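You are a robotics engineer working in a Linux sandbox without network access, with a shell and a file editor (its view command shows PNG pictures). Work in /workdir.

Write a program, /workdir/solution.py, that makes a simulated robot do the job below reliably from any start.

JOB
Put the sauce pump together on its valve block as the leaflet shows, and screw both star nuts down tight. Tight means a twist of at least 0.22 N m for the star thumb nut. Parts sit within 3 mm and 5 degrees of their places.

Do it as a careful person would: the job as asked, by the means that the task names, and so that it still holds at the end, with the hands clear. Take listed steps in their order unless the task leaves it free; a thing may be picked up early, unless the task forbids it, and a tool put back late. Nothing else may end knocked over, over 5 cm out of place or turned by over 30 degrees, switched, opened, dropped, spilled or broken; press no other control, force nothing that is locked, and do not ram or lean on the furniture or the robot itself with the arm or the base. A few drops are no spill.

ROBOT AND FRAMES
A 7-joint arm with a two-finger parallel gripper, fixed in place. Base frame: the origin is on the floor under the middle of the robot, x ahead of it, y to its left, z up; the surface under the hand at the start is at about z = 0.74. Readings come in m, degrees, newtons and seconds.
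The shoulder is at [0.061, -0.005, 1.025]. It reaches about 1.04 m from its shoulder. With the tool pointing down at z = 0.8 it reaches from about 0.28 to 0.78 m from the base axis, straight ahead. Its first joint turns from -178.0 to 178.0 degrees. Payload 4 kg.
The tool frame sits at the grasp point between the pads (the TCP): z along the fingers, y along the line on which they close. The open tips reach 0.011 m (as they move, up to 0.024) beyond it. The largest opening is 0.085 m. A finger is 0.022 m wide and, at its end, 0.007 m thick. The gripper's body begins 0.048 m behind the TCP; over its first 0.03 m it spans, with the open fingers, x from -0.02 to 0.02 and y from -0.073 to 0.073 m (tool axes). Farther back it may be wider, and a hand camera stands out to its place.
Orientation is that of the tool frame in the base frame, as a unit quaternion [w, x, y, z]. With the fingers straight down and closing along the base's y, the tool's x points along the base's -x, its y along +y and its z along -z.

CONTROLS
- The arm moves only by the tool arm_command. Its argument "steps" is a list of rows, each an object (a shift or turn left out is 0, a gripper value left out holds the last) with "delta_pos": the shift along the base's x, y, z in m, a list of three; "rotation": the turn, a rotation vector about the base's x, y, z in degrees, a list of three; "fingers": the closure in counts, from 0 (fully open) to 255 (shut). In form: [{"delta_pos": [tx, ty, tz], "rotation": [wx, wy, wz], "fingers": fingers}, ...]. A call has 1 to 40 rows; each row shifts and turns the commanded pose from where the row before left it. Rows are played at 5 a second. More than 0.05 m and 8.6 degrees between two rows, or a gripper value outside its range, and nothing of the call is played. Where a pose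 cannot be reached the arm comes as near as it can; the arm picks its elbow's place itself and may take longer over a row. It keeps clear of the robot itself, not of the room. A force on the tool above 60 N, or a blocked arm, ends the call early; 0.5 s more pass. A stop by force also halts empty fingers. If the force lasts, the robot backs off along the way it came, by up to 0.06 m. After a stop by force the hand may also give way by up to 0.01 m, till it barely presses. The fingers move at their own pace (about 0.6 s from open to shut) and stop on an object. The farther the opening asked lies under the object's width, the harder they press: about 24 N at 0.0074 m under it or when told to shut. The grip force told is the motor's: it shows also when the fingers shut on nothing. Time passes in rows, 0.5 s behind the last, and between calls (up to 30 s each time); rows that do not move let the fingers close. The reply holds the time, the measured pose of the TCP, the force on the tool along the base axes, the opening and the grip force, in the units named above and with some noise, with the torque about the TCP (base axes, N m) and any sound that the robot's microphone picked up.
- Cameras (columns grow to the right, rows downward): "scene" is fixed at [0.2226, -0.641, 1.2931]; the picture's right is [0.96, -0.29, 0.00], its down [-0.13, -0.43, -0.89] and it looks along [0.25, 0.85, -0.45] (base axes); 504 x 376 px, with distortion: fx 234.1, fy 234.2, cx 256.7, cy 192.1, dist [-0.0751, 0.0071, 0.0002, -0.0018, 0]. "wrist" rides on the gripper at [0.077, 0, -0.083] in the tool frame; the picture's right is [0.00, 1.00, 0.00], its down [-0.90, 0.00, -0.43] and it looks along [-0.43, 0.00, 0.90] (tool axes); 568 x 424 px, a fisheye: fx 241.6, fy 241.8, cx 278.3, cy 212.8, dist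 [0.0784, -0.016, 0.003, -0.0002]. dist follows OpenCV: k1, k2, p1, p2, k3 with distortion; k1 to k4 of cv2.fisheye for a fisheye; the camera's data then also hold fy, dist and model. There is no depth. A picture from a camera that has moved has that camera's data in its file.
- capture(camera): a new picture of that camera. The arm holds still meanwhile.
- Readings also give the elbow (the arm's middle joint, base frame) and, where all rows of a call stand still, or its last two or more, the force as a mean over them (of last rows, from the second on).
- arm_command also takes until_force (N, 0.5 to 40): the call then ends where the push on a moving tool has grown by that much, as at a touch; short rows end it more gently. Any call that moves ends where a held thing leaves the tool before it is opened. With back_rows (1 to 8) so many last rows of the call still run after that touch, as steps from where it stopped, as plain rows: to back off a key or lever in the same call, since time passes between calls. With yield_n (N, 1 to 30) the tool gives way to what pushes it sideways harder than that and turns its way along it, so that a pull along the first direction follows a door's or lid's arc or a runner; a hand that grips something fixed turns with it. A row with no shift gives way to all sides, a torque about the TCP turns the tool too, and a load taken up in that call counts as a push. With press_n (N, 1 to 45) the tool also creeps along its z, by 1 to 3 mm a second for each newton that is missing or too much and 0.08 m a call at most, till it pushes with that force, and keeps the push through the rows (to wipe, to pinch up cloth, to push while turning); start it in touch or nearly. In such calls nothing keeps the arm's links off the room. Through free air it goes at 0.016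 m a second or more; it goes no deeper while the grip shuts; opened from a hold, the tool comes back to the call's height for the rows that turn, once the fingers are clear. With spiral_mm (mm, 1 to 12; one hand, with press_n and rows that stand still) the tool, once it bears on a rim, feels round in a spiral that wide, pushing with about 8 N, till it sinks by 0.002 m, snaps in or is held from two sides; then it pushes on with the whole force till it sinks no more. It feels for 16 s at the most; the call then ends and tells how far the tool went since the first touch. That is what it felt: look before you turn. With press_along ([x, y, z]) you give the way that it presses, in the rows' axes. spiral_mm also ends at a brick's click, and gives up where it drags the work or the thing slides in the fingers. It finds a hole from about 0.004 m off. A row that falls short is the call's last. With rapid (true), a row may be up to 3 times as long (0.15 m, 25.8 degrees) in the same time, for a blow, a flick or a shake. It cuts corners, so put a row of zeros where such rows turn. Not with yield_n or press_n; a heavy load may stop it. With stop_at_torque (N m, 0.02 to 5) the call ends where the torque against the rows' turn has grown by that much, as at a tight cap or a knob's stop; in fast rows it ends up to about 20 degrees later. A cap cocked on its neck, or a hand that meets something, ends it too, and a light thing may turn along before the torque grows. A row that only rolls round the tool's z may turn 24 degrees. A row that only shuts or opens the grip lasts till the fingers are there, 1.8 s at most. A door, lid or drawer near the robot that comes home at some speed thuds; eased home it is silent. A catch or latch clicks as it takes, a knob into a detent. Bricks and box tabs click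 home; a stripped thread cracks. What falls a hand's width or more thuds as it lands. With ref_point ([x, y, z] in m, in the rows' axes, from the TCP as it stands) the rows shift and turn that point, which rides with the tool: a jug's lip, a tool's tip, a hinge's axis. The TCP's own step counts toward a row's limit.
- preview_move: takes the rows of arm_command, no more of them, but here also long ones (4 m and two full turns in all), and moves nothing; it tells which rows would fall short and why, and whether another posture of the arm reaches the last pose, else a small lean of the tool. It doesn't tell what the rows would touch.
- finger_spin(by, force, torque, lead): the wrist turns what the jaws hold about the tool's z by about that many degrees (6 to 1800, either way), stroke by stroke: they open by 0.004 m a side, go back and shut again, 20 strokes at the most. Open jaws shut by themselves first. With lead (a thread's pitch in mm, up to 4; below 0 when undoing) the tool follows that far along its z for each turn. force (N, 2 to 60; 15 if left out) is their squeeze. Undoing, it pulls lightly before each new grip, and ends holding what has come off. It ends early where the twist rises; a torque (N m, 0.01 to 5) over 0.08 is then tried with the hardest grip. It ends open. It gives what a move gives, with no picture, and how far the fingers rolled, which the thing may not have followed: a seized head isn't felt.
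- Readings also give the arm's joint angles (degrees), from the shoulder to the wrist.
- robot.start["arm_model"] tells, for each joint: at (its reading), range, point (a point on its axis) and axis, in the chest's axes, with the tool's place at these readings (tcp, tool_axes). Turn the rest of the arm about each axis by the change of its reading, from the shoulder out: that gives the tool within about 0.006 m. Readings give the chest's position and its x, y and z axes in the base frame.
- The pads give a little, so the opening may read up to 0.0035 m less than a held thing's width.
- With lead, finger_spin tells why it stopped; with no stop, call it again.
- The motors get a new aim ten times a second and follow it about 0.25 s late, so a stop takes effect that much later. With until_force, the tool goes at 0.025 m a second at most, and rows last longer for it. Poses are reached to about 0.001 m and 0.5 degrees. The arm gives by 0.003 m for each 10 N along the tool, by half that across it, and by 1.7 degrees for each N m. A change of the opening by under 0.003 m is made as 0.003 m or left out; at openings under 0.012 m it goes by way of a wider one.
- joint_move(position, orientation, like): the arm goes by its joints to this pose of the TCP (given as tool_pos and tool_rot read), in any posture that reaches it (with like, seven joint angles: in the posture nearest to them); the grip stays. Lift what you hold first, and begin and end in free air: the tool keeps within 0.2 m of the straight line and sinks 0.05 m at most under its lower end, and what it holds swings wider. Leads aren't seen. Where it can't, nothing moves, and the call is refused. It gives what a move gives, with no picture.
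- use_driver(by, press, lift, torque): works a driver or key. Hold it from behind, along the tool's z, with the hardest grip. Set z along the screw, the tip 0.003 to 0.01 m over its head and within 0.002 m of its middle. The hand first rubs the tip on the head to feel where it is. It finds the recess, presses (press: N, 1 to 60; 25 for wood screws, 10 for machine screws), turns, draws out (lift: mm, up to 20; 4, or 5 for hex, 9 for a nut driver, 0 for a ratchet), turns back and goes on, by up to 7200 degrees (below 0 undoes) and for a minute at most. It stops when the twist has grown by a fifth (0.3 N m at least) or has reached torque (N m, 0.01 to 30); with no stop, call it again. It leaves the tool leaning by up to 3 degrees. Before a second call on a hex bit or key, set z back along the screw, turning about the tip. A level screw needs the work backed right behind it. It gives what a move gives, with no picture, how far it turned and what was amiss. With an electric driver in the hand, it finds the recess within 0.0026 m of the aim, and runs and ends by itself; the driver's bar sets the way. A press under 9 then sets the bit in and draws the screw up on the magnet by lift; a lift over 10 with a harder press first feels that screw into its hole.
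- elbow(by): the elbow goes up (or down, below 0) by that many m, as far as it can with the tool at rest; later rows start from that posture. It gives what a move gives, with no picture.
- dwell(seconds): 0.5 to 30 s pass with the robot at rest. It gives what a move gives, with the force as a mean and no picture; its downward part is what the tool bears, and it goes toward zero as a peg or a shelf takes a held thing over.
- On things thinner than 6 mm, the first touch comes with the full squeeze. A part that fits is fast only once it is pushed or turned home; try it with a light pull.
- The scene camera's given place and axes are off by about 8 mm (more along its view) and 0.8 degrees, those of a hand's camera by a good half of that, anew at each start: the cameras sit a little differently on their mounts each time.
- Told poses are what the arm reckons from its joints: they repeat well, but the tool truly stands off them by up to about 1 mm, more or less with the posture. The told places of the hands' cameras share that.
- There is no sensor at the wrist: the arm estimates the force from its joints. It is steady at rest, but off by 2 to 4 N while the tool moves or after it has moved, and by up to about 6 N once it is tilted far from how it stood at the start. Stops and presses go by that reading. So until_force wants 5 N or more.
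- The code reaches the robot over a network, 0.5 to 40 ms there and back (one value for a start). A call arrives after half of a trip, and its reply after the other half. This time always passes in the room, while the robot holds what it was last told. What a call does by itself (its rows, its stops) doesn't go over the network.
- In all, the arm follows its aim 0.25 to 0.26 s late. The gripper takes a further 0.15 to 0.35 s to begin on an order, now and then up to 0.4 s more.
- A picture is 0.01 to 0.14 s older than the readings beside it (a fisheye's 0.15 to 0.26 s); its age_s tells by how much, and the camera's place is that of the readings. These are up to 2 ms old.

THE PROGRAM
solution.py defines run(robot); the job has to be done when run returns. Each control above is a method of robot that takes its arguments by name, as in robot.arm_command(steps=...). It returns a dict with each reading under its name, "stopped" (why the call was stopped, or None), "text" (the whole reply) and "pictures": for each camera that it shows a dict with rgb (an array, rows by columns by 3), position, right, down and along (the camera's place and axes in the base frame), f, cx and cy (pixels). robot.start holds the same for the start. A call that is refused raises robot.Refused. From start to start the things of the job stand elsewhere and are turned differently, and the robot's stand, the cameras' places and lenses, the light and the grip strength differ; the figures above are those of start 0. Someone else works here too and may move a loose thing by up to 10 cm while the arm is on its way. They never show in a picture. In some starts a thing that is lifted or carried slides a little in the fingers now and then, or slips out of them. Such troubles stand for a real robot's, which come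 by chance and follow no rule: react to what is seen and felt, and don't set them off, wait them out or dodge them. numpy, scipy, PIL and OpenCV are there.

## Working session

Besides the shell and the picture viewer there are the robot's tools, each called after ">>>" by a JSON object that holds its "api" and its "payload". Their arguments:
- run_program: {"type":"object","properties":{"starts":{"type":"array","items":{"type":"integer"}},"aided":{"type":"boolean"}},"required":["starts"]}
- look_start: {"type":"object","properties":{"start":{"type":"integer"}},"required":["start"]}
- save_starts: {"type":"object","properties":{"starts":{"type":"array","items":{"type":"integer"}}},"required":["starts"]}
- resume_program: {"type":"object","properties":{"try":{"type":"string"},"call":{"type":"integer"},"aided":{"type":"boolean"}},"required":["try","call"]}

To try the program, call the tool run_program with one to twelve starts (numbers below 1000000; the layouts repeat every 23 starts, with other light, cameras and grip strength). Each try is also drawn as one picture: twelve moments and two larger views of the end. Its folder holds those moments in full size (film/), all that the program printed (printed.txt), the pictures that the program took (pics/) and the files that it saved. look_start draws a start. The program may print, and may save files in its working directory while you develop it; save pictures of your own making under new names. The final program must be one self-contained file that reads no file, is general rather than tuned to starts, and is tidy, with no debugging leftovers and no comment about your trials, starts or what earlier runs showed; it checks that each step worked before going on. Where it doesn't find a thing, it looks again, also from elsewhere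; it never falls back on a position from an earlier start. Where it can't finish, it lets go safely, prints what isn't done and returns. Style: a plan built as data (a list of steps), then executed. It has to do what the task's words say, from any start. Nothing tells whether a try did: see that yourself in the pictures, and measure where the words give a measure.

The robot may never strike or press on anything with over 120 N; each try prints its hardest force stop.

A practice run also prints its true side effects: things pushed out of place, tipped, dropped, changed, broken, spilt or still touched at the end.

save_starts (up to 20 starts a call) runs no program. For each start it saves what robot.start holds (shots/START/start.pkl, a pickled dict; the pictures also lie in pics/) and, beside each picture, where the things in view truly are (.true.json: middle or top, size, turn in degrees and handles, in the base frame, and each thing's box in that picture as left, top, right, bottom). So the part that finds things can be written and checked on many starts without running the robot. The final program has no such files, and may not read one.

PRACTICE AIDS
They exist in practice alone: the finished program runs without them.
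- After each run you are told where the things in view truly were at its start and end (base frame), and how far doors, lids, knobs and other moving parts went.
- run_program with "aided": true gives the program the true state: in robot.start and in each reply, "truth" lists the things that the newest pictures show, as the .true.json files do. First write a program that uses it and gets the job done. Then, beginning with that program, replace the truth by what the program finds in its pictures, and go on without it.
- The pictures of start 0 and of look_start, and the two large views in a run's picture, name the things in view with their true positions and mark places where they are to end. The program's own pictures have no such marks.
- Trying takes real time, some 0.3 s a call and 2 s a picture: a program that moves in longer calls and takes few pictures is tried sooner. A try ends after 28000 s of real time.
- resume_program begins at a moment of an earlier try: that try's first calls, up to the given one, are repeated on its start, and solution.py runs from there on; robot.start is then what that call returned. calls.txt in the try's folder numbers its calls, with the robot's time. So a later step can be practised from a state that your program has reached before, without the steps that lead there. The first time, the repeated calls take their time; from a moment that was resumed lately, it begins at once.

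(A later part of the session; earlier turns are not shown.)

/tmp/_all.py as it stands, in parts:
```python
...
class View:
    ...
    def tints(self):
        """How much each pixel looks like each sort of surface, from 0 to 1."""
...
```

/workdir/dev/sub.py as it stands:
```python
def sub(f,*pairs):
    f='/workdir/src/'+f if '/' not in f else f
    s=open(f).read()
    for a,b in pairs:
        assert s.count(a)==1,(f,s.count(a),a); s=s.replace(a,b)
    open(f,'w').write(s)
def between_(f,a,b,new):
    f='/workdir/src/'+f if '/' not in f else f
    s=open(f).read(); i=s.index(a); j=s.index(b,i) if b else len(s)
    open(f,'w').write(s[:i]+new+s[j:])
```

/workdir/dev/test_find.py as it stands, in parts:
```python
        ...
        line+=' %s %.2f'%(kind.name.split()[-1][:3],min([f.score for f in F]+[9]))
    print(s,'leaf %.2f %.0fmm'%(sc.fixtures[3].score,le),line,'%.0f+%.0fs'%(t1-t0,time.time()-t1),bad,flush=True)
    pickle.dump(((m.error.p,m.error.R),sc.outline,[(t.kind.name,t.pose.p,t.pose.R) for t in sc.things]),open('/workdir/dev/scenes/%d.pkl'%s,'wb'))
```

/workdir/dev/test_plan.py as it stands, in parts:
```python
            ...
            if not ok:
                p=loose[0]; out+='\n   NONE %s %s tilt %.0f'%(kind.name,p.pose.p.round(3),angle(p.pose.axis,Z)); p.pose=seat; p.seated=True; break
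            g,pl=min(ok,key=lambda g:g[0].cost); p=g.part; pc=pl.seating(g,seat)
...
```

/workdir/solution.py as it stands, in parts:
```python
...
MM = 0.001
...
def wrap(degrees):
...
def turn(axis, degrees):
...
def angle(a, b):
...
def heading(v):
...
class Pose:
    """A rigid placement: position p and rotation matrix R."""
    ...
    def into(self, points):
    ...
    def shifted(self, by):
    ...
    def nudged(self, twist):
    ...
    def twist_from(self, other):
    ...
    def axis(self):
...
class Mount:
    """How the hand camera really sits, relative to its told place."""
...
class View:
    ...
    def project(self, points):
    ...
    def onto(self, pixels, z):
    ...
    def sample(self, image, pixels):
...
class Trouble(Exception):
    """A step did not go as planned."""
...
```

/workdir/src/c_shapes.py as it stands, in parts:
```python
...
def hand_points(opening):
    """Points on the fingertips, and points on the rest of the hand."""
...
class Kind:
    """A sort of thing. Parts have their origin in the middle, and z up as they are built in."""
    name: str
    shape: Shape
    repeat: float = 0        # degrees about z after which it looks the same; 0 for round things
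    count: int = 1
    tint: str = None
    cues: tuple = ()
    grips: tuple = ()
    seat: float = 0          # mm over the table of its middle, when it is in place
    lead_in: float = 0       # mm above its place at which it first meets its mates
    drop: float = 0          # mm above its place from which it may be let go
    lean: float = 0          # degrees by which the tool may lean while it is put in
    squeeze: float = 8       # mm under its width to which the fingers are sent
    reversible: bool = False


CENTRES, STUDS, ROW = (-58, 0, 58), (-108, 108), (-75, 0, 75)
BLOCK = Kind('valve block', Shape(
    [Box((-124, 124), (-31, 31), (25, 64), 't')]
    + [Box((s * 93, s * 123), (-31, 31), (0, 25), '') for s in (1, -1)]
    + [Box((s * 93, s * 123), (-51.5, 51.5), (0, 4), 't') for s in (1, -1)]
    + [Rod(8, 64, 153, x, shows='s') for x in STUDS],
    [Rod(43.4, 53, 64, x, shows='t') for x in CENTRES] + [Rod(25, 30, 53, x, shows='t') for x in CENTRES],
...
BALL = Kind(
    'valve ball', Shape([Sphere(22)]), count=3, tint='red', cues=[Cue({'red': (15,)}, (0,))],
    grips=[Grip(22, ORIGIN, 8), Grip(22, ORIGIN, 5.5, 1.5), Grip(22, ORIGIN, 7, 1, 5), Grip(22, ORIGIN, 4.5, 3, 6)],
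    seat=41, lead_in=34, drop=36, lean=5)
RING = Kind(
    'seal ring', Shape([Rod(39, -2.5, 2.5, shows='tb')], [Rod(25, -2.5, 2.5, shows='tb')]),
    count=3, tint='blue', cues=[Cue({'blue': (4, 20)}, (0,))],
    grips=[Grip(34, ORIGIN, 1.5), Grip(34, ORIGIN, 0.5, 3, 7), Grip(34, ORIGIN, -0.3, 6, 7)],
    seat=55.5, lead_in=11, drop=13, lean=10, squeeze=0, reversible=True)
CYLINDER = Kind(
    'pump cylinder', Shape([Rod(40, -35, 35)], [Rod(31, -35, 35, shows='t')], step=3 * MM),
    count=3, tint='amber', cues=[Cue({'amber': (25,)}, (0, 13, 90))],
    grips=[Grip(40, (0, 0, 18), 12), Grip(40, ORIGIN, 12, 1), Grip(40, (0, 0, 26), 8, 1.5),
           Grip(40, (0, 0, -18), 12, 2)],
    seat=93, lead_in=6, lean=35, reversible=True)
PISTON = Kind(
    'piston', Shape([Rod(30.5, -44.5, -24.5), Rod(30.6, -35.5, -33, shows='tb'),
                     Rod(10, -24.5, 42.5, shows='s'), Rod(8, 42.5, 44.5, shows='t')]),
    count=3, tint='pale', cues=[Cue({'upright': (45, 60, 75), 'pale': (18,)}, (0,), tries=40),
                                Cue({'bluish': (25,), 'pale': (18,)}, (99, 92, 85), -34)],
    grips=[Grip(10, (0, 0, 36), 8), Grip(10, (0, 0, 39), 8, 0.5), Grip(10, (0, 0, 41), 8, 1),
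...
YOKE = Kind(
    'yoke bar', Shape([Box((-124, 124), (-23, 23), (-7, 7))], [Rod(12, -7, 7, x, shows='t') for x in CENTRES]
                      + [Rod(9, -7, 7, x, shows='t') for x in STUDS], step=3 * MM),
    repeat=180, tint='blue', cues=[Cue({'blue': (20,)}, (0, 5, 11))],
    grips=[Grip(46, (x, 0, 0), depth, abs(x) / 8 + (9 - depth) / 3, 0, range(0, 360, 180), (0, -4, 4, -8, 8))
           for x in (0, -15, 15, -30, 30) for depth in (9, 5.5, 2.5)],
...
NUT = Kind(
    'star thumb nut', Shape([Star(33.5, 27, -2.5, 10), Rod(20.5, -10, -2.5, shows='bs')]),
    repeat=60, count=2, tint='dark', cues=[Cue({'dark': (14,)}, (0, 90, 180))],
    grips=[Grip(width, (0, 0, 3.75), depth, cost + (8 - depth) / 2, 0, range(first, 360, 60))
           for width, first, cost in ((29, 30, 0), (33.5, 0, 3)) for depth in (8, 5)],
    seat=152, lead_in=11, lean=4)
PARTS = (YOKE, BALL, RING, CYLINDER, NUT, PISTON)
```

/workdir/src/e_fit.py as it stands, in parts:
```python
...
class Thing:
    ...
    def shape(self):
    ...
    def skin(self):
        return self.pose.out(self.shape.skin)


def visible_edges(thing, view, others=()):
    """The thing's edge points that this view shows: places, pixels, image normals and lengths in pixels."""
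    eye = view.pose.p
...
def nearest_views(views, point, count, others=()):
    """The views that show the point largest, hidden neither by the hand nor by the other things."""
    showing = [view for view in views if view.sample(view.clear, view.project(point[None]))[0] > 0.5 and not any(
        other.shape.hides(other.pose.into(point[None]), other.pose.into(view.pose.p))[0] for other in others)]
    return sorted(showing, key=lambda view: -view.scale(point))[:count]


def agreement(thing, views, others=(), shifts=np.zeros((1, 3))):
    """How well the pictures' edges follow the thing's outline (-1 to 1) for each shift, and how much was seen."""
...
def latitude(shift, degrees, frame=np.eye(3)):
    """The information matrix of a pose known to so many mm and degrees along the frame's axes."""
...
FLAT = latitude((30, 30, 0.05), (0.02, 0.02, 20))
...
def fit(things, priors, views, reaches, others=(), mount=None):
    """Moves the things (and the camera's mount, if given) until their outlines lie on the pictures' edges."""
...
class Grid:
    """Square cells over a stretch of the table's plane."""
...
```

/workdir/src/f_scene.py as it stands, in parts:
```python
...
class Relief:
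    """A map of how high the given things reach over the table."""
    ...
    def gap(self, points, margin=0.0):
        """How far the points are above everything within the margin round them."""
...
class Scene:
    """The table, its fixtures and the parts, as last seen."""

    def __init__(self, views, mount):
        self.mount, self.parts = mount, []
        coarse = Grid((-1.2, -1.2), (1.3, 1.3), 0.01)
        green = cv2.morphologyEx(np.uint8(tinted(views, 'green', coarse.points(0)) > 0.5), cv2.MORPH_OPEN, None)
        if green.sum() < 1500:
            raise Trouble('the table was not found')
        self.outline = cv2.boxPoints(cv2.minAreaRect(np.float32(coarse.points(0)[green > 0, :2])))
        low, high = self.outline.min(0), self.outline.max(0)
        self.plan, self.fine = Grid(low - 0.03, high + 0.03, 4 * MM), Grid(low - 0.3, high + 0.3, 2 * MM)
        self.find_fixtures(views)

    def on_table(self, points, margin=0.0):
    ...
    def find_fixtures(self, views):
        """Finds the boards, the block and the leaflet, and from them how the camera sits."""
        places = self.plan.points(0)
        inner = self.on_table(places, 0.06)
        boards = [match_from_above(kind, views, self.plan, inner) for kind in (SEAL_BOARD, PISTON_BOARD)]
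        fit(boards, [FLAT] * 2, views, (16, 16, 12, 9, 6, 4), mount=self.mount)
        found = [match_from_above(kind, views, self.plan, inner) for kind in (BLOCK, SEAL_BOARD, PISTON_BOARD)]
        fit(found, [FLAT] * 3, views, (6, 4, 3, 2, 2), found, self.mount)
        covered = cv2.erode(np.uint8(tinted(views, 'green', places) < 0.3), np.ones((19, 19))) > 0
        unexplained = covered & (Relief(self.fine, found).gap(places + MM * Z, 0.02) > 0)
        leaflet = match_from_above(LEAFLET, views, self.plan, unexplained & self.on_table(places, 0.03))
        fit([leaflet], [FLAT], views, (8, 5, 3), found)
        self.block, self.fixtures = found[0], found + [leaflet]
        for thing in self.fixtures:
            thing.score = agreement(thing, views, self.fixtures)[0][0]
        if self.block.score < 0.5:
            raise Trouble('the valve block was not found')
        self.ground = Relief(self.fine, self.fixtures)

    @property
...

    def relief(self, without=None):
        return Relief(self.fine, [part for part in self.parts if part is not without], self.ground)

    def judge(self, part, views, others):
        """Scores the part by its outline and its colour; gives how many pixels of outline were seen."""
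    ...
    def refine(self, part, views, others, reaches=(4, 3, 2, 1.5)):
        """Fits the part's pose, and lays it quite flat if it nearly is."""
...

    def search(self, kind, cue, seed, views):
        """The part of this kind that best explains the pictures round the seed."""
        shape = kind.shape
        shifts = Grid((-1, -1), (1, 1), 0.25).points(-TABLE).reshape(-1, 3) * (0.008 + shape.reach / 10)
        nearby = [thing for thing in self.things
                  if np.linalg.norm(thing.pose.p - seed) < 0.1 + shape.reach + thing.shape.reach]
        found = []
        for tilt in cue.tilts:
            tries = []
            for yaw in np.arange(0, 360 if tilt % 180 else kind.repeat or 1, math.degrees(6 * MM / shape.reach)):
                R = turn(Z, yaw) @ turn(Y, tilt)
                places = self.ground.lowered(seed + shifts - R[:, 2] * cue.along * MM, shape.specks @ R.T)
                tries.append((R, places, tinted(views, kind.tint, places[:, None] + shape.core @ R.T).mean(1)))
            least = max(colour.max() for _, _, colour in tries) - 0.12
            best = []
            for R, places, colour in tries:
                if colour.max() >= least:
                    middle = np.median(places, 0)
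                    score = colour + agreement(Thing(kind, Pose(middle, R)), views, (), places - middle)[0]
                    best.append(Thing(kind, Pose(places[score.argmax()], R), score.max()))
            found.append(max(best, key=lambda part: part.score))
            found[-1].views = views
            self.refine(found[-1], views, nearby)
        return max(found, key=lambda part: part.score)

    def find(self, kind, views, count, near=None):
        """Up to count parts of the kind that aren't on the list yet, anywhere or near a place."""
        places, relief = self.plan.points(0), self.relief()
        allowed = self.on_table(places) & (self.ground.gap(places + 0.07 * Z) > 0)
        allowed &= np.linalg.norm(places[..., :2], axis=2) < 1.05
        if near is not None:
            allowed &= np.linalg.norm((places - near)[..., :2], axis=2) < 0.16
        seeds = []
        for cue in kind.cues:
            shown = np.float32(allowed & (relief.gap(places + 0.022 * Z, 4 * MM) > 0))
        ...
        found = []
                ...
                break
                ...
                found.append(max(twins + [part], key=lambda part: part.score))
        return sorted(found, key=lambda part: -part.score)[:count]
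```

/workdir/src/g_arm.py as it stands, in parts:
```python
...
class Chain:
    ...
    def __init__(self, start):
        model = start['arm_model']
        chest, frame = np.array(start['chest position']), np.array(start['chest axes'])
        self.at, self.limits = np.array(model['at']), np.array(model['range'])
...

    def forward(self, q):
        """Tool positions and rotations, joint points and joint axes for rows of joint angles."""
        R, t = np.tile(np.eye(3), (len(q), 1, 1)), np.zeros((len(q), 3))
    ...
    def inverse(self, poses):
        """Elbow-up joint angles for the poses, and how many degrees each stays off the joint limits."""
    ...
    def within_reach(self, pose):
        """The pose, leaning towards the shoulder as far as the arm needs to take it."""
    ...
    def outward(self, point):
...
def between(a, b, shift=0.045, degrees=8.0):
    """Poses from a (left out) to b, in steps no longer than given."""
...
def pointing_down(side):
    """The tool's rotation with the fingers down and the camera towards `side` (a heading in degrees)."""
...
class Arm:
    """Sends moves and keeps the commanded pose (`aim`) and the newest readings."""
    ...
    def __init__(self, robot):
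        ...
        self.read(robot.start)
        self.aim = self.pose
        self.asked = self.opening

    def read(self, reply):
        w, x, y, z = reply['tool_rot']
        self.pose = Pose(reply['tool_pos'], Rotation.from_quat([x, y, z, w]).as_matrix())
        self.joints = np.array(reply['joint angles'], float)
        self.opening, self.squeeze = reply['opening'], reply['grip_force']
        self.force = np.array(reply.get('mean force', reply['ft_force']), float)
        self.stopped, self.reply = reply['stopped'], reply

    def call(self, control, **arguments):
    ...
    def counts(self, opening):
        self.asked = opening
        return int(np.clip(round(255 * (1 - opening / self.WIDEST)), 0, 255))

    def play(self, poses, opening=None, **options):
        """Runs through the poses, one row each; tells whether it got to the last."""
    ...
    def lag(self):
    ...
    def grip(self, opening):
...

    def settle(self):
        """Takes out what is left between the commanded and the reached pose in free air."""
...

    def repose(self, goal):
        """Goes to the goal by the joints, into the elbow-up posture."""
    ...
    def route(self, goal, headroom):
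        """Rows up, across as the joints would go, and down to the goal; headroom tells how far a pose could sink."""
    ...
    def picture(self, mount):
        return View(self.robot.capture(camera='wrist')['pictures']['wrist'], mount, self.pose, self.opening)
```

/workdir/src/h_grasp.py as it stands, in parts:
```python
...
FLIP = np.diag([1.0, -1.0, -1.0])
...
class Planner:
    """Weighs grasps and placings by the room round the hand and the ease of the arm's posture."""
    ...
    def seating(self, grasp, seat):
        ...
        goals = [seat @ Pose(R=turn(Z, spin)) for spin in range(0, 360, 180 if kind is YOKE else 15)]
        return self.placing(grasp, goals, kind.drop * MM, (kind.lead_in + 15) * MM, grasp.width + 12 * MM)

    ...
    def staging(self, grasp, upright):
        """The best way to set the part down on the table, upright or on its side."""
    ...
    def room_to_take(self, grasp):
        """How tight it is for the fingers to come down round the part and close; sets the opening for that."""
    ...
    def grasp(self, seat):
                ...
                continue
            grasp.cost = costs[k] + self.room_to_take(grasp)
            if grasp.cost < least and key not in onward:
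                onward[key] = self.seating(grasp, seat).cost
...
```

View /workdir/view/a.png

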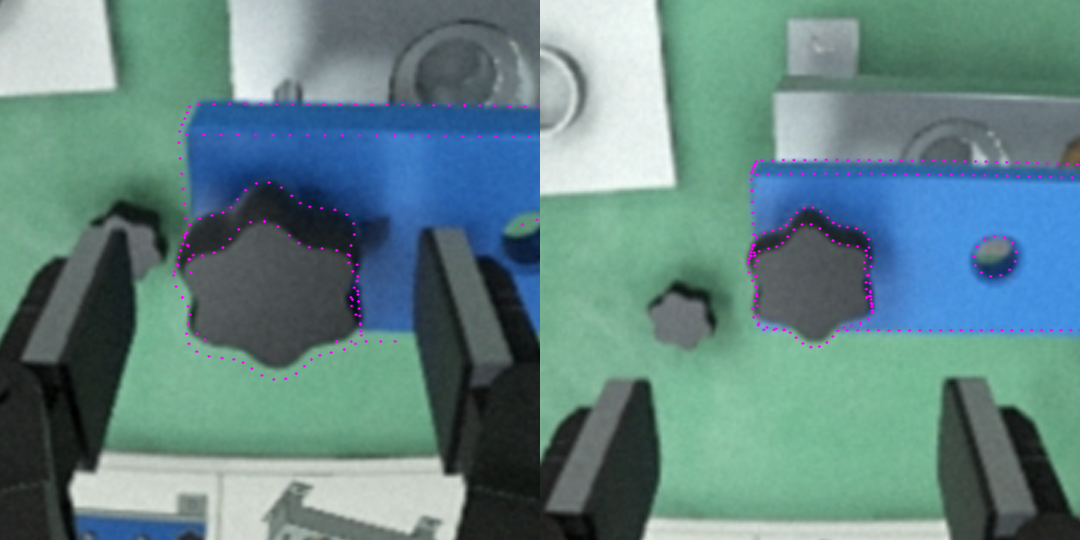

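```bash
cd /workdir; python3 - <<'E'
exec(open('/workdir/dev/sub.py').read())
sub('c_shapes.py',("seat=93, lead_in=6, lean=35,","seat=93, lead_in=6, lean=33,"),
("    lean: float = 0 ","    press: float = 2.5       # mm past that height to which the hand is sent\n    lean: float = 0 "),
("seat=41, lead_in=34, drop=36, lean=5)","seat=41, lead_in=0, drop=36, press=-1.5, lean=5)"),
("seat=55.5, lead_in=11, drop=13,","seat=55.5, lead_in=0, drop=13,"),
("    lead_in: float = 0       # mm above its place at which it first meets its mates\n    drop: float = 0          # mm above its place from which it may be let go\n",
 "    drop: float = 0          # mm above its place from which it may be let go\n    lead_in: float = 0       # mm above that at which it first meets its mates\n"),
("seat=41, lead_in=0, ","seat=41, "),("seat=55.5, lead_in=0, ","seat=55.5, "),
("seat=152, lead_in=11, lean=4)","seat=159, lead_in=4, lean=4)"))
sub('h_grasp.py',("(kind.lead_in + 15) * MM","(kind.drop + kind.lead_in + 15) * MM"),
("""            grasp.cost = costs[k] + self.room_to_take(grasp)
""","""            eye = grasp.tool.out(self.arm.eye) + 0.04 * Z
            grasp.cost = costs[k] + self.room_to_take(grasp) + 2 * self.scene.block.hides(self.part.pose.p, eye)
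"""))
sub('e_fit.py',("""        return self.pose.out(self.shape.skin)
""","""        return self.pose.out(self.shape.skin)

    def hides(self, point, eye):
        return self.shape.hides(self.pose.into(point[None]), self.pose.into(eye))[0]
"""),
("""    showing = [view for view in views if view.sample(view.clear, view.project(point[None]))[0] > 0.5 and not any(
        other.shape.hides(other.pose.into(point[None]), other.pose.into(view.pose.p))[0] for other in others)]
""","""    showing = [view for view in views if view.sample(view.clear, view.project(point[None]))[0] > 0.5
               and not any(other.hides(point, view.pose.p) for other in others)]
"""))
sub('g_arm.py',("""        self.aim = self.pose
        self.asked = self.opening
""","""        self.aim = self.pose
        self.eye = self.pose.into(np.array(robot.start['pictures']['wrist']['position']))
"""),("        self.asked = opening\n",""),
("""        self.force = np.array(reply.get('mean force', reply['ft_force']), float)
""",""))
between_('g_arm.py','    def settle','    def repose','''    def trim(self):
        """What has to be added to a commanded pose for the tool to stand there."""
        twist = self.aim.twist_from(self.pose)
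        return np.r_[np.clip(twist[:2], -2 * MM, 2 * MM), 0, np.clip(twist[3:], -0.015, 0.015)]

''')
between_('f_scene.py','    def __init__(self, views, mount):','        coarse','''    def __init__(self, views, mount):
        self.mount, self.block, self.parts = mount, None, []
''')
sub('f_scene.py',("""        self.block, self.fixtures = found[0], found + [leaflet]
        for thing in self.fixtures:
            thing.score = agreement(thing, views, self.fixtures)[0][0]
        if self.block.score < 0.5:
            raise Trouble('the valve block was not found')
        self.ground = Relief(self.fine, self.fixtures)
""","""        if agreement(found[0], views, self.parts)[0][0] < 0.5 and not self.block:
            raise Trouble('the valve block was not found')
        self.block = self.block or found[0]
        self.fixtures = [self.block, *found[1:], leaflet]
        self.ground = Relief(self.fine, self.fixtures)

    def calibrate(self, views):
        \"\"\"Settles the camera's mount and the block's place, given close views of the block as well.\"\"\"
        fit(self.fixtures[:3], [FLAT] * 3, views, (2, 1.5, 1, 1), self.things, self.mount)
        self.ground = Relief(self.fine, self.fixtures)
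"""),
("""        places = self.plan.points(0)
        inner = self.on_table(places, 0.06)
""","""        places, mount = self.plan.points(0), None if self.block else self.mount
        inner = self.on_table(places, 0.06)
"""),("(16, 16, 12, 9, 6, 4), mount=self.mount)","(16, 16, 12, 9, 6, 4), mount=mount)"),
("(6, 4, 3, 2, 2), found, self.mount)","(6, 4, 3, 2, 2), found, mount)"),
("""    def relief(self, without=None):""","""    def loose(self, kinds=PARTS, near=None, within=0.16):
        return [part for part in self.parts if part.kind in kinds and not part.seated
                and (near is None or np.linalg.norm((part.pose.p - near)[:2]) < within + part.shape.reach)]

    def relief(self, without=None):"""),
("""    def search(self, kind""","""    def shows(self, part, views):
        \"\"\"The part where the views show it within a few mm of its last place, or None if they show too little.\"\"\"
        shifts = Grid((-5 * MM, -5 * MM), (5 * MM, 5 * MM), MM).points(-TABLE).reshape(-1, 3)
        others = [thing for thing in self.things if thing is not part]
        scores, seen = agreement(part, views, others, shifts)
        if seen < 40:
            return None
        found = Thing(part.kind, part.pose.shifted(shifts[scores.argmax()]))
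        found.views = nearest_views([*part.views, *views], found.pose.p + 5 * MM * Z, 4, [self.block]) or views
        self.refine(found, found.views, others, (3, 2, 1.5))
        self.judge(found, views, others)
        return found

    def search(self, kind"""),
("""        return sorted(found, key=lambda part: -part.score)[:count]
""","""        return sorted(found, key=lambda part: -part.score)[:count]

    def complete(self, views, near=None):
        \"\"\"Adds to the list what the views show of the parts that it lacks.\"\"\"
        for kind in PARTS:
            lacking = kind.count - sum(part.kind is kind for part in self.parts)
            if lacking:
                self.parts += self.find(kind, views, lacking, near)


"""))
E
cat > src/i_job.py <<'E'
# ---------------------------------------------------------------- the work

def note(*words):  # DEV
    print('%6.1f' % NOW[0].reply['time_s'], *words)  # DEV
NOW = [None]  # DEV
def mm(v): return (np.asarray(v) * 1000).round(1)  # DEV
def tw(t): return '%s %s' % (mm(t[:3]), np.degrees(t[3:]).round(2))  # DEV


class Fitter:
    """Finds, fetches and fits the parts."""

    def __init__(self, robot):
        self.arm, self.mount = Arm(robot), Mount()
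        self.scene = self.grasp = None
        NOW[0] = self.arm  # DEV

    # ---- moving

    def headroom(self):
        """A function that tells how far the tool, with what it holds, could safely sink from a pose on the way."""
        if not self.scene:
            return lambda pose: pose.p[2] - TABLE - 0.3
        points = np.vstack(hand_points(round(self.arm.opening, 3)))[::2]
        if self.grasp:
            points = np.vstack([points, self.grasp.held.out(self.grasp.kind.shape.specks)])
        relief = self.scene.relief(without=self.grasp and self.grasp.part)

        def room(pose):
            placed = pose.out(points)
            return min(relief.gap(placed, 0.025).min() - 0.02, placed[:, 2].min() - TABLE - 0.105)
        return room

    def move(self, poses, opening=None, **options):
        """Runs through the poses and makes sure that a held part is still there; False if stopped early."""
        arrived = self.arm.play(poses, opening, **options)
        if not arrived: note('   stop', 'lag %.1f' % (self.arm.lag() * 1000), (self.arm.stopped or '')[:200], self.arm.reply['ft_force'])  # DEV
        if self.grasp and (self.arm.opening < self.grasp.width - 5 * MM or 'left' in (self.arm.stopped or '')):
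            self.lose_part()
        return arrived

    def lose_part(self):
        part, self.grasp = self.grasp.part, None
        self.scene.parts.remove(part)
        raise Trouble(f'the {part.kind.name} left the fingers')

    def travel(self, goal, opening=None):
        """Goes over everything to the goal and comes to rest there."""
        arm, headroom = self.arm, self.headroom()
        if self.move(arm.route(goal, headroom) + [goal] * 2, opening):
            return
        if arm.stopped and 'force' in arm.stopped:
            raise Trouble('the hand met something on its way')
        start, end = (arm.chain.within_reach(Pose([*pose.p[:2], TABLE + 0.37], pose.R)) for pose in (arm.pose, goal))
        note('   repose', arm.joints, arm.chain.inverse([goal])[0][0].round())  # DEV
        self.move(between(arm.aim, start))
        arm.repose(end)
        if not self.move(arm.route(goal, headroom) + [goal] * 2):
            raise Trouble('the arm did not reach its goal')

    def lower(self, goal):
        """Goes slowly to the goal, or to a touch on the way; tells how far above the goal the tool is."""
        self.move(between(self.arm.aim, goal, 4 * MM), until_force=6)
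        return self.arm.pose.p[2] - goal.p[2]

    def let_go(self, opening):
        """Opens the fingers and lifts them over the top of the part."""
        top = (self.arm.pose @ self.grasp.held).out(self.grasp.kind.shape.specks)[:, 2].max()
        self.grasp = None
        self.arm.grip(opening)
        self.rise(top + 0.02)

    def rise(self, height):
        """Lifts the hand straight up until the fingertips are at that height."""
        lowest = self.arm.aim.out(hand_points(round(self.arm.opening, 3))[0])[:, 2].min()
        goal = self.arm.aim.shifted(max(height - lowest, 0) * Z)
        poses = [self.arm.chain.within_reach(pose) for pose in between(self.arm.aim, goal, 0.02)]
        self.move(poses + poses[-1:] * 2)

    # ---- looking

    def look(self, pose, opening=None):
        self.travel(pose, opening)
        return self.arm.picture(self.mount)

    def vantage(self, pose):
        """The pose, raised and tilted as needed for a look from there."""
        return self.arm.chain.within_reach(pose.shifted(max(-self.headroom()(pose), 0) * Z))

    def sweep(self):
        """Pictures of the whole table, from two arcs round the shoulder."""
        chain, stations = self.arm.chain, []
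        for arc, (radius, side, lean, pitch) in enumerate([(0.68, 90, 15, 20), (0.38, -90, 0, 30)]):
            for bearing in range(-120, 121, pitch):
                out = turn(Z, bearing) @ X
                R = turn(np.cross(out, Z), lean) @ pointing_down(bearing + side)
                stations.append((arc, bearing, Pose([*(chain.shoulder + radius * out)[:2], TABLE + 0.3], R)))
        views, last = [self.arm.picture(self.mount)], (0, -180)
        table = np.float32(self.scene.outline if self.scene else [self.arm.pose.p[:2]])
        while True:
            green = cv2.erode(np.uint8(views[-1].tints['green'] > 0.5), np.ones((5, 5)))
            seen = views[-1].onto(np.argwhere(green[::4, ::4])[:, ::-1] * 4, TABLE)[:, :2]
            table = cv2.convexHull(np.float32(np.vstack([table, seen[np.linalg.norm(seen, axis=1) < 1.1]])))[:, 0]
            due = [station for station in stations if cv2.pointPolygonTest(table, station[2].p[:2], True) > -0.06]
            if not due:
                return views
            last = min(due, key=lambda station: (station[0] != last[0], abs(station[1] - last[1])))
            stations.remove(last)
            views.append(self.look(last[2], Arm.WIDEST))

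    def survey(self):
        """Finds everything on the table afresh."""
        views = self.sweep()
        if self.scene:
            self.scene.parts = [part for part in self.scene.parts if part.seated]
            self.scene.find_fixtures(views)
        else:
            self.scene = Scene(views, self.mount)
            block = self.scene.block.pose
            out = heading(self.arm.chain.outward(block.p))
            close = [self.look(Pose(block.out(np.array([x, 0, 0.19])), pointing_down(out + side)))
                     for x, side in ((-0.03, -120), (0.03, -40), (-0.03, 40), (0.03, 120))]
            note('before', tw(self.mount.error.twist_from(Pose())), mm(block.p), heading(block.R[:, 0]))  # DEV
            self.scene.calibrate(views + close)
            views += close
            note('after ', tw(self.mount.error.twist_from(Pose())), mm(self.scene.block.pose.p), heading(self.scene.block.pose.R[:, 0]))  # DEV
        self.scene.complete(views)
        note('survey', ' '.join('%s %.2f' % (p.kind.name.split()[-1], p.score) for p in self.scene.loose()))  # DEV

    def look_round(self, place):
        """Looks at a place from three sides and brings the list of the parts there up to date."""
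        scene, out = self.scene, self.arm.chain.outward(place)
        sides = (-100, 0, 100) if self.arm.joints[6] > 0 else (100, 0, -100)
        views = [self.look(self.vantage(Pose([*place[:2], TABLE], pointing_down(heading(out) + side))), Arm.WIDEST)
                 for side in sides]
        for part in scene.loose(near=place):
            found = scene.shows(part, views)
            if found and found.score < 0.45:
                scene.parts.remove(part)
        scene.complete(views, place)
        note('round', mm(place), ' '.join('%s %.2f tilt %.0f' % (p.kind.name.split()[-1], p.score, angle(p.pose.axis, Z)) for p in scene.loose(near=place)))  # DEV

    def watch(self, part, view):
        """Updates the part from a new view; Trouble if it or a neighbour is no longer where it was."""
        for other in self.scene.loose(near=part.pose.p, within=0.1):
            found = self.scene.shows(other, [view])
            note('   watch', other.kind.name, other is part, found and ('%.2f (%.2f)' % (found.score, other.score), tw(found.pose.twist_from(other.pose))))  # DEV
            if found and found.score < (0.5 if other is part else 0.25) * other.score:
                self.scene.parts.remove(other)
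                raise Trouble(f'the {other.kind.name} is no longer where it was')
            if found and other is part:
                part.pose, part.views = found.pose, found.views

    # ---- fetching

    def choose(self, kind, seat):
        """The best grasp of any loose part of the kind."""
        if not self.scene.loose([kind]):
            self.survey()
        for part in self.scene.loose([kind]):
            if part.score < 0.5 and part in self.scene.parts:
                self.look_round(part.pose.p)
        parts = sorted(self.scene.loose([kind]), key=lambda part: part.kind is not BALL and abs(part.pose.axis[2]) < 0.9)
        grasps = []
        for part in parts:
            if not grasps or abs(part.pose.axis[2]) > 0.9:
                grasps += filter(None, [Planner(self.arm, self.scene, part).grasp(seat)])
        if not grasps:
            raise Trouble(f'no {kind.name} was found that the hand could take')
        return min(grasps, key=lambda grasp: grasp.cost)

    def fetch(self, kind, seat):
        """Closes in on a part while watching it, and takes it."""
        arm, grasp = self.arm, self.choose(kind, seat)
        part = grasp.part
        stand = self.vantage(grasp.tool.shifted(-0.1 * grasp.tool.axis))
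        for _ in range(5):
            note('grasp', kind.name, mm(part.pose.p), 'tilt %.0f cost %.1f slant %.0f grip %d open %.0f' % (angle(part.pose.axis, Z), grasp.cost, angle(grasp.tool.axis, -Z), kind.grips.index(grasp.grip), grasp.opening * 1000))  # DEV
            self.watch(part, self.look(stand, grasp.opening))
            grasp = Planner(arm, self.scene, part).grasp(seat)
            if not grasp:
                raise Trouble(f'there is no room to take the {kind.name}')
            lowest = grasp.tool.out(hand_points(round(grasp.opening, 3))[0])[:, 2].min()
            stand = grasp.tool.shifted(max(part.skin[:, 2].max() + 0.012 - lowest, 0.03) * Z)
            if np.linalg.norm(stand.p - arm.aim.p) < 8 * MM and np.linalg.norm(stand.twist_from(arm.aim)[3:]) < 0.3:
                break
        else:
            raise Trouble(f'the {kind.name} did not stay in place')
        self.move(between(arm.aim, stand), grasp.opening)
        if self.lower(grasp.tool.nudged(arm.trim())) > 2.5 * MM:
            raise Trouble(f'the fingers met something on the way to the {kind.name}')
        arm.grip(grasp.width - kind.squeeze * MM)
        note('   closed %.1f' % (arm.opening * 1000), arm.squeeze, 'off', tw(arm.pose.twist_from(grasp.tool)))  # DEV
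        if not -5 * MM < arm.opening - grasp.width < 5.5 * MM:
            self.scene.parts.remove(part)
            raise Trouble(f'the fingers did not close on the {kind.name}')
        missed = arm.pose.into(grasp.tool.p) * [1, 0, 1]
        grasp.held, self.grasp = grasp.held.shifted(missed), grasp
        self.move(between(arm.aim, arm.aim.shifted(0.02 * Z), 0.01))

    def check_hold(self, view):
        """Measures how the part lies in the fingers; tells whether it has slid since it was last seen."""
        grasp, tool = self.grasp, view.tool
        firm = Thing(grasp.kind, tool @ grasp.held)
        steps = Grid((-0.015, -0.015), (0.015, 0.015), 1.5 * MM).points(-TABLE).reshape(-1, 3)
        shifts, slid = steps[:, [0, 2, 1]] @ tool.R.T, Thing(grasp.kind, firm.pose, -1)
        for tilt in (0,) if grasp.kind is BALL else (0, -3, 3, -7, 7, -12, 12, -18, 18, -25, 25, -33, 33):
            pose = tool @ Pose(0.015 * Z, turn(Y, tilt)) @ Pose(-0.015 * Z) @ grasp.held
            scores = agreement(Thing(grasp.kind, pose), [view], (), shifts)[0] - 5 * np.linalg.norm(steps, axis=1)
            if scores.max() - abs(tilt) / 400 > slid.score:
                slid = Thing(grasp.kind, pose.shifted(shifts[scores.argmax()]), scores.max() - abs(tilt) / 400)
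        spin = 15 if grasp.kind is NUT else 0.5
        fit([firm], [latitude((1, 0.5, 0.25), (0.3, 0.4, spin), tool.R)], [view], (2, 1.5, 1, 1))
        fit([slid], [latitude((3, 0.5, 3), (0.3, 3, spin), tool.R)], [view], (2.5, 2, 1.5, 1))
        for thing in (firm, slid):
            self.scene.judge(thing, [view], ())
            note('   hold %.2f' % thing.score, tw((tool.inverse() @ thing.pose).twist_from(grasp.held)))  # DEV
        seen = slid if slid.score > firm.score + 0.08 else firm
        if seen.score < 0.2 and self.arm.squeeze < 10:
            self.lose_part()
        if seen.score >= 0.2:
            grasp.held = tool.inverse() @ seen.pose
            if grasp.kind is BALL:
                grasp.held.R = FLIP
        return seen is slid

    # ---- putting down and putting in

    def set_aside(self):
        """Sets the held part down on a bare place, upright if the hand can."""
        part = self.grasp.part
        for _ in range(3):
            planner = Planner(self.arm, self.scene, part)
            placing = planner.staging(self.grasp, True)
            placing = placing if placing.goal else planner.staging(self.grasp, False)
            if not placing.goal:
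                raise Trouble(f'there is no place to set the {part.kind.name} down')
            note('aside', part.kind.name, mm(placing.goal.p), 'tilt %.0f' % angle(placing.goal.axis, Z))  # DEV
            if not self.check_hold(self.look(placing.goal.shifted(0.035 * Z) @ self.grasp.held.inverse())):
                break
        tool = placing.goal @ self.grasp.held.inverse()
        self.move(between(self.arm.aim, tool.shifted(0.015 * Z)))
        left = self.lower(tool.shifted(-4 * MM * Z))
        note('   down %.1f' % (left * 1000 - 4))  # DEV
        self.let_go(self.grasp.opening)
        part.pose, part.views = placing.goal, ()
        if placing.goal.axis[2] < 0.9:
            self.scene.parts.remove(part)
            self.look_round(part.pose.p)

    def locate_seat(self, goal, view):
        """The goal, corrected by where this view shows the block or the cylinder that a piston goes into."""
        scene, held = self.scene, Thing(self.grasp.kind, view.tool @ self.grasp.held)
        mates = [part for part in scene.parts if part.seated and part.kind is CYLINDER and held.kind is PISTON
                 and np.linalg.norm((part.pose.p - goal.p)[:2]) < 0.01]
        others = [held] + [thing for thing in scene.things if thing is not self.grasp.part]
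        block = Thing(BLOCK, scene.block.pose)
        fit([block], [latitude((0.5, 0.5, 0.5), (0.1, 0.1, 0.1))], [view], (1.5, 1, 1), others[:1] + others[2:])
        note('   block', tw(block.pose.twist_from(scene.block.pose)), '%.2f %.0f' % (agreement(block, [view], others[:1] + others[2:])[0][0], agreement(block, [view], others[:1] + others[2:])[1]))  # DEV
        seen = block.pose @ scene.block.pose.inverse() @ goal
        for mate in mates:
            cylinder = Thing(CYLINDER, mate.pose)
            fit([cylinder], [latitude((0.4, 0.4, 0.2), (0.1, 0.1, 0.1))], [view], (1.5, 1, 1), [held, block])
            note('   mate', mm(mate.pose.p - goal.p), tw(cylinder.pose.twist_from(mate.pose)))  # DEV
            seen.p[:2] = cylinder.pose.out(0.035 * Z)[:2]
        return Pose(seen.p, turn(Z, math.degrees(seen.twist_from(goal)[5])) @ goal.R)

    def push_home(self, tool):
        """Lowers the held part until the tool is at that pose, feeling round if it catches; tells whether it got there."""
        arm, kind = self.arm, self.grasp.kind
        self.move(between(arm.aim, tool.shifted((kind.lead_in + 15) * MM * Z)))
        self.lower(tool.shifted((kind.lead_in + 4) * MM * Z))
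        note('   trim', tw(arm.trim()))  # DEV
        tool = tool.nudged(arm.trim())
        self.move([tool.shifted((kind.lead_in + 3) * MM * Z)])
        past = kind.press * MM
        left = self.lower(tool.shifted(-past * Z)) - past
        note('   left %.1f' % (left * 1000), tw(arm.pose.twist_from(tool)), arm.reply['ft_force'], arm.reply['wrist_torque'])  # DEV
        for _ in range(2):
            if left > 2.5 * MM and kind.lead_in:
                self.move([arm.aim] * 2, press_n=8, press_along=[0, 0, -1], spiral_mm=3)
                note('   spiral', tw(arm.pose.twist_from(tool)), arm.reply['text'].split('\n')[-1][:300])  # DEV
                arm.aim = arm.pose
                left = self.lower(Pose([*arm.aim.p[:2], tool.p[2] - past], arm.aim.R)) - past
                note('   left %.1f' % (left * 1000))  # DEV
        return left < 2.5 * MM

    def put_in(self, seat):
        """Takes the held part to its seat; None if it is held too badly for that, else the seated part."""
        grasp, kind = self.grasp, self.grasp.kind
        for _ in range(4):
            placing = Planner(self.arm, self.scene, grasp.part).seating(grasp, seat)
            if not placing.goal:
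                return None
            over = (placing.drop + (kind.lead_in + 15) * MM) * Z
            aside = -0.08 * self.arm.chain.outward(seat.p) if kind is YOKE else 0
            note('seat', kind.name, 'cost %.1f drop %.1f' % (placing.cost, placing.drop * 1000))  # DEV
            view = self.look(placing.goal.shifted(over + aside) @ grasp.held.inverse())
            if self.check_hold(view):
                continue
            goal = self.locate_seat(placing.goal, view)
            if self.push_home(goal.shifted(placing.drop * Z) @ grasp.held.inverse()):
                grasp.part.pose, grasp.part.views, grasp.part.seated = placing.goal, (), True
                return grasp.part
            self.move(between(self.arm.aim, self.arm.aim.shifted(0.012 * Z)))
        return None

    def confirm(self, part):
        """Checks by a picture that the part sits in its place."""
        view, others = self.arm.picture(self.mount), [thing for thing in self.scene.things if thing is not part]
        seen = Thing(part.kind, part.pose)
        fit([seen], [latitude((1.5, 1.5, 0.3), (0.3, 0.3, 0.5))], [view], (2.5, 2, 1.5, 1), others)
        edges, length = agreement(seen, [view], others)
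        self.scene.judge(seen, [view], others)
        note('   confirm %.2f %.2f %.0f' % (edges[0], seen.score, length), tw(seen.pose.twist_from(part.pose)))  # DEV
        if part.kind is CYLINDER:
            part.pose = Pose([*seen.pose.out(0.035 * Z)[:2], part.pose.p[2]], part.pose.R)

    def screw_down(self, nut):
        """Turns the nut until the twist tells that it is tight."""
        arm = self.arm
        self.grasp = None
        for _ in range(8):
            arm.call('finger_spin', by=1800, force=15, torque=0.33, lead=1.25)
            arm.aim = arm.pose
            note('   spin', mm(arm.pose.p - nut.pose.p), arm.joints[6], {k: v for k, v in arm.reply.items() if k not in ('text', 'time_s', 'tool_pos', 'tool_rot', 'joint angles', 'elbow', 'chest position', 'chest axes', 'pictures', 'truth')})  # DEV
            if arm.stopped:
                break
        nut.pose = nut.pose.shifted(-7 * MM * Z)
        self.rise(nut.pose.p[2] + 0.035)

    def recover(self):
        """Lifts the hand clear after a trouble, and looks what lies below it."""
        arm = self.arm
        if self.grasp:
            return self.rise(TABLE + 0.12)
        if self.scene:
            arm.grip(min(arm.opening + 0.012, Arm.WIDEST))
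            place = arm.pose.p
            self.rise(max(TABLE + 0.11, place[2]))
            self.look_round(place)

    def fit_part(self, kind, x):
        """Brings one part of the kind to its seat, x mm along the block."""
        seat = self.scene.block.pose @ Pose(np.array([x, 0, kind.seat]) * MM)
        for _ in range(5):
            if not self.grasp:
                self.fetch(kind, seat)
            part = self.put_in(seat)
            if part:
                if kind is NUT:
                    self.screw_down(part)
                else:
                    self.let_go(self.grasp.width + 12 * MM)
                return self.confirm(part)
            self.set_aside()
        raise Trouble(f'the {kind.name} would not go into its place')


@dataclass
class Step:
    what: str
    action: callable
    arguments: tuple = ()


PLAN = [Step('find the block and the parts', Fitter.survey)] + [
    Step(f'fit the {kind.name} {x} mm from the middle of the block', Fitter.fit_part, (kind, x))
    for kind, places in ((BALL, CENTRES), (RING, CENTRES), (CYLINDER, CENTRES), (PISTON, CENTRES),
                         (YOKE, (0,)), (NUT, STUDS))
    for x in places]


def carry_out(fitter, step, attempts=6):
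    """Does the step, trying again after troubles; tells whether it is done."""
    for attempt in range(attempts):
        try:
            if attempt:
                fitter.recover()
            step.action(fitter, *step.arguments)
            return True
        except Trouble as trouble:
            print(f'{step.what}: {trouble}')
    return False


def run(robot):
    fitter = Fitter(robot)
    for number, step in enumerate(PLAN):
        if not carry_out(fitter, step):
            print('Not done:', '; '.join(step.what for step in PLAN[number:]))
            return
    print('The pump is put together and both nuts are tight.')
E
cat > dev/build.sh <<'E'
#!/bin/bash
cd /workdir; cat src/*.py "$@" dev/wrap.py > solution.py; python3 -m pyflakes solution.py 2>/dev/null | head; python3 -c "import ast;ast.parse(open('solution.py').read())"
E
chmod +x dev/build.sh; dev/build.sh; grep -n "def line\|def rest" -A3 src/g_arm.py
```

```text
132:    def line(self, goal, shift=0.045, **options):
133-        return self.play(between(self.aim, goal, shift), **options)
134-
135:    def rest(self, rows=1):
136-        self.play([self.aim] * rows)
137-
138-    def grip(self, opening):
```

```bash
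cd /workdir; python3 - <<'E'
exec(open('/workdir/dev/sub.py').read())
sub('i_job.py',("cv2.pointPolygonTest(table, station[2].p[:2], True)","cv2.pointPolygonTest(table, station[2].p[:2].tolist(), True)"))
between_('g_arm.py','    def line','    def grip','')
E
dev/build.sh
```

```text
(no output)
```

>>> {"api": "run_program", "payload": {"starts": [23]}}

```text
start 23: the program ran to its end; ended at 207 s after 118 calls; force stops 0; side effects: none; picture: runs/010_start23/film.png
truly, at the start (base frame, m): valve ball middle [0.419, 0.414, 0.751], turned 83.0 degrees; seal ring middle [0.621, 0.507, 0.76], turned 87.0 degrees; pump cylinder middle [0.429, 0.256, 0.775], turned -104.0 degrees; piston middle [0.481, 0.0, 0.784], turned 176.0 degrees; valve ball middle [0.494, 0.343, 0.759], turned 117.0 degrees; seal ring middle [0.616, 0.432, 0.76], turned 87.0 degrees; pump cylinder middle [0.515, 0.204, 0.775], turned -122.0 degrees; piston middle [0.531, 0.077, 0.784], turned -159.0 degrees; valve ball middle [0.757, 0.164, 0.751], turned 42.0 degrees; seal ring middle [0.612, 0.357, 0.76], turned 87.0 degrees; pump cylinder middle [0.746, 0.242, 0.775], turned 21.0 degrees; piston middle [0.813, -0.115, 0.784], turned -96.0 degrees; yoke bar middle [0.527, -0.19, 0.765], turned -88.0 degrees; star thumb nut middle [0.729, -0.055, 0.75], turned 40.0 degrees; star thumb nut middle [0.431, -0.32, 0.758], turned -137.0 degrees; piston drain board middle [0.542, -0.189, 0.75], turned -88.0 degrees
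truly, at the end (base frame, m): valve ball middle [0.644, 0.062, 0.781], turned 4.0 degrees; seal ring middle [0.621, 0.507, 0.76], turned 87.0 degrees; pump cylinder middle [0.429, 0.256, 0.775], turned -104.0 degrees; piston middle [0.481, 0.0, 0.784], turned 176.0 degrees; valve ball middle [0.646, 0.12, 0.781], turned 87.0 degrees; seal ring middle [0.616, 0.432, 0.76], turned 87.0 degrees; pump cylinder middle [0.515, 0.204, 0.775], turned -122.0 degrees; piston middle [0.531, 0.077, 0.784], turned -159.0 degrees; valve ball middle [0.757, 0.164, 0.751], turned 42.0 degrees; seal ring middle [0.612, 0.357, 0.76], turned 87.0 degrees; pump cylinder middle [0.746, 0.242, 0.775], turned 21.0 degrees; piston middle [0.813, -0.115, 0.784], turned -96.0 degrees; yoke bar middle [0.527, -0.19, 0.765], turned -88.0 degrees; star thumb nut middle [0.729, -0.055, 0.75], turned 40.0 degrees; star thumb nut middle [0.431, -0.32, 0.758], turned -137.0 degrees; leaflet middle [0.965, 0.041, 0.873], turned -90.0 degrees
```

```bash
cd /workdir; cut -c1-220 runs/010_start23/log.txt
```

```text
  48.7 before [-0.6  1.6  4.5] [-0.29  0.01  0.31] [644.1 120.2 740. ] 90.01418587711578
  48.7 after  [-1.3  2.2  4.9] [-0.23  0.06  0.39] [644.3 120.  739.9] 90.02470361097973
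  48.7 survey bar 0.88 ball 0.92 ball 0.88 ball 0.86 ring 0.84 ring 0.82 ring 0.81 cylinder 0.77 cylinder 0.74 cylinder 0.65 nut 0.73 nut 0.69 piston 0.79 piston 0.74 piston 0.74
  48.7 grasp valve ball [417.5 413.8 751. ] tilt 0 cost 0.1 slant 0 grip 0 open 40
  59.0    watch valve ball True ('0.86 (0.88)', '[ 0.7 -0.2 -0. ] [ 0.    0.   -0.03]')
  59.0    watch valve ball False ('0.69 (0.86)', '[ 0.8 -0.3  0.2] [ 0.    0.   -0.01]')
  59.0 grasp valve ball [418.3 413.7 751. ] tilt 0 cost 0.0 slant 0 grip 0 open 40
  61.7    watch valve ball True ('0.88 (0.88)', '[ 0.3 -0.7  0. ] [ 0.   0.  -0.1]')
  61.7    watch valve ball False ('0.66 (0.86)', '[ 1.5 -0.3  0.2] [-0.    0.    0.05]')
  61.7 grasp valve ball [418.6 413.  751. ] tilt 0 cost 0.0 slant 0 grip 0 open 40
  64.4    watch valve ball True ('0.90 (0.88)', '[-0.1 -0.1 -0. ] [ 0.   -0.   -0.18]')
  64.4    watch valve ball False None
  64.4 grasp valve ball [418.4 412.9 751. ] tilt 0 cost 0.2 slant 0 grip 0 open 40
  67.1    watch valve ball True ('0.89 (0.88)', '[-0.1 -0.1 -0. ] [ 0.   -0.   -0.25]')
  67.1    watch valve ball False ('0.82 (0.86)', '[ 1.2 -1.2  0.2] [ 0.   -0.    0.08]')
  72.3    closed 21.6 23.0 off [ 0.2 -0.5 -1.6] [-0.06 -0.15  0.18]
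  73.4 seat valve ball cost 0.2 drop 33.7
  78.2    hold 0.72 [-0.6  1.   0.3] [-0.  0.  0.]
  78.2    hold 0.75 [-1.8  1.   1.9] [ 0. -0.  0.]
  78.2    block [ 0.2 -0.6  0.6] [-0.01 -0.06 -0.35] 0.77 1229
  80.2    trim [ 0.4 -0.5  0. ] [ 0.08  0.14 -0.29]
  81.7    left -0.7 [ 0.1  0.  -0.7] [-0.26 -0.24  0.08] [-0.6, 0.6, -0.6] [-0.01, -0.08, -0.01]
  83.9    confirm 0.69 0.69 65 [-1.5 -0.5  0. ] [0. 0. 0.]
  83.9 grasp valve ball [492.3 343.7 758.8] tilt 0 cost 0.0 slant 0 grip 0 open 40
  87.7    watch valve ball True ('0.86 (0.86)', '[ 0.3 -0.1 -0. ] [-0.   -0.   -0.01]')
  87.7    watch seal ring False ('0.92 (0.84)', '[ 0.2 -0.3  0. ] [-0.   -0.    0.22]')
  87.7    watch pump cylinder False ('0.70 (0.65)', '[ 0.1 -0.4 -0. ] [-0.    0.    0.28]')
  87.7 grasp valve ball [492.5 343.5 758.8] tilt 0 cost 0.1 slant 0 grip 0 open 40
  89.4    watch valve ball True ('0.89 (0.86)', '[-0.2 -0.4 -0. ] [-0.   -0.   -0.09]')
  89.4    watch seal ring False ('0.92 (0.84)', '[ 0.3 -0.8  0. ] [ 0.   -0.    0.39]')
  89.4    watch pump cylinder False ('0.65 (0.65)', '[ 0.  -0.2 -0. ] [-0.   -0.    0.11]')
  94.6    closed 21.6 23.5 off [ 0.7 -0.6 -1.8] [-0.11  0.01  0.07]
  95.7 seat valve ball cost 0.0 drop 33.8
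  99.5    hold 0.76 [0.1 0.6 0.3] [-0.  0.  0.]
  99.5    hold 0.79 [-0.9  0.6  1.6] [ 0. -0. -0.]
  99.5    block [ 0.1 -0.2  0.5] [ 0.02 -0.1  -0.  ] 0.87 1686
 101.5    trim [-0.2  0.3  0. ] [0.08 0.14 0.2 ]
 102.9    left -0.4 [ 0.2 -0.1 -0.4] [-0.17 -0.03  0.11] [-0.6, -0.5, 1.1] [0.04, 0.03, -0.02]
 105.3    confirm 0.67 0.67 62 [ 0.3 -0.6 -0. ] [ 0. -0.  0.]
 105.3 grasp valve ball [756.7 164.5 751. ] tilt 0 cost 0.6 slant 8 grip 0 open 40
 107.2    watch valve ball True ('0.87 (0.92)', '[-0.4 -0.2 -0. ] [-0.    0.   -0.03]')
 107.2    watch pump cylinder False ('0.00 (0.74)', '[0.1 0.1 0. ] [ 0.    0.   -0.17]')
fit the valve ball 58 mm from the middle of the block: the pump cylinder is no longer where it was
 122.8 round [745.4 175.9 864.2] ball 0.92 tilt 0 cylinder 0.84 tilt 0
 122.8 grasp valve ball [756.3 164.3 751. ] tilt 0 cost 0.7 slant 8 grip 0 open 40
 125.6    watch valve ball True ('0.86 (0.92)', '[ 0.   0.1 -0. ] [-0.    0.   -0.05]')
 125.6    watch pump cylinder False ('0.14 (0.84)', '[-0.  0.  0.] [-0.    0.   -1.71]')
fit the valve ball 58 mm from the middle of the block: the pump cylinder is no longer where it was
 143.2 round [748.4 150.8 864.8] ball 0.92 tilt 0 cylinder 0.83 tilt 0
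 143.2 grasp valve ball [756.3 164.4 751. ] tilt 0 cost 0.6 slant 8 grip 0 open 40
 146.0    watch valve ball True ('0.87 (0.92)', '[ 0. -0. -0.] [-0.01  0.   -0.08]')
 146.0    watch pump cylinder False ('0.05 (0.83)', '[-0. -0.  0.] [ 0.    0.   -1.18]')
fit the valve ball 58 mm from the middle of the block: the pump cylinder is no longer where it was
 163.3 round [748.4 150.1 863.9] ball 0.92 tilt 0 cylinder 0.82 tilt 0
 163.3 grasp valve ball [756.4 164.4 751. ] tilt 0 cost 0.6 slant 8 grip 0 open 40
 166.1    watch valve ball True ('0.87 (0.92)', '[-0. -0. -0.] [-0.01  0.   -0.12]')
 166.1    watch pump cylinder False ('0.04 (0.82)', '[-0.1 -0.1  0. ] [ 0.   -0.   -1.04]')
fit the valve ball 58 mm from the middle of the block: the pump cylinder is no longer where it was
 183.6 round [748.1 149.6 865.2] ball 0.92 tilt 0 cylinder 0.83 tilt 0
 183.6 grasp valve ball [756.3 164.3 751. ] tilt 0 cost 0.6 slant 8 grip 0 open 40
 186.5    watch valve ball True ('0.87 (0.92)', '[-0.   0.1  0. ] [-0.01  0.   -0.12]')
 186.5    watch pump cylinder False ('0.08 (0.83)', '[0. 0. 0.] [-0.   0.  -0.5]')
fit the valve ball 58 mm from the middle of the block: the pump cylinder is no longer where it was
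 204.1 round [748.7 150.  864.9] ball 0.92 tilt 0 cylinder 0.81 tilt 0
 204.1 grasp valve ball [756.3 164.4 751. ] tilt 0 cost 0.6 slant 8 grip 0 open 40
 206.9    watch valve ball True ('0.86 (0.92)', '[-0. -0. -0.] [-0.01  0.   -0.12]')
 206.9    watch pump cylinder False ('0.02 (0.81)', '[-0.1 -0.2 -0. ] [ 0.   -0.   -1.03]')
fit the valve ball 58 mm from the middle of the block: the pump cylinder is no longer where it was
Not done: fit the valve ball 58 mm from the middle of the block; fit the seal ring -58 mm from the middle of the block; fit the seal ring 0 mm from the middle of the block; fit the seal ring 58 mm from the middle of the 
real 162 cpu 22 {'capture': 41, 'arm_command': 100} t0 1798156082
```

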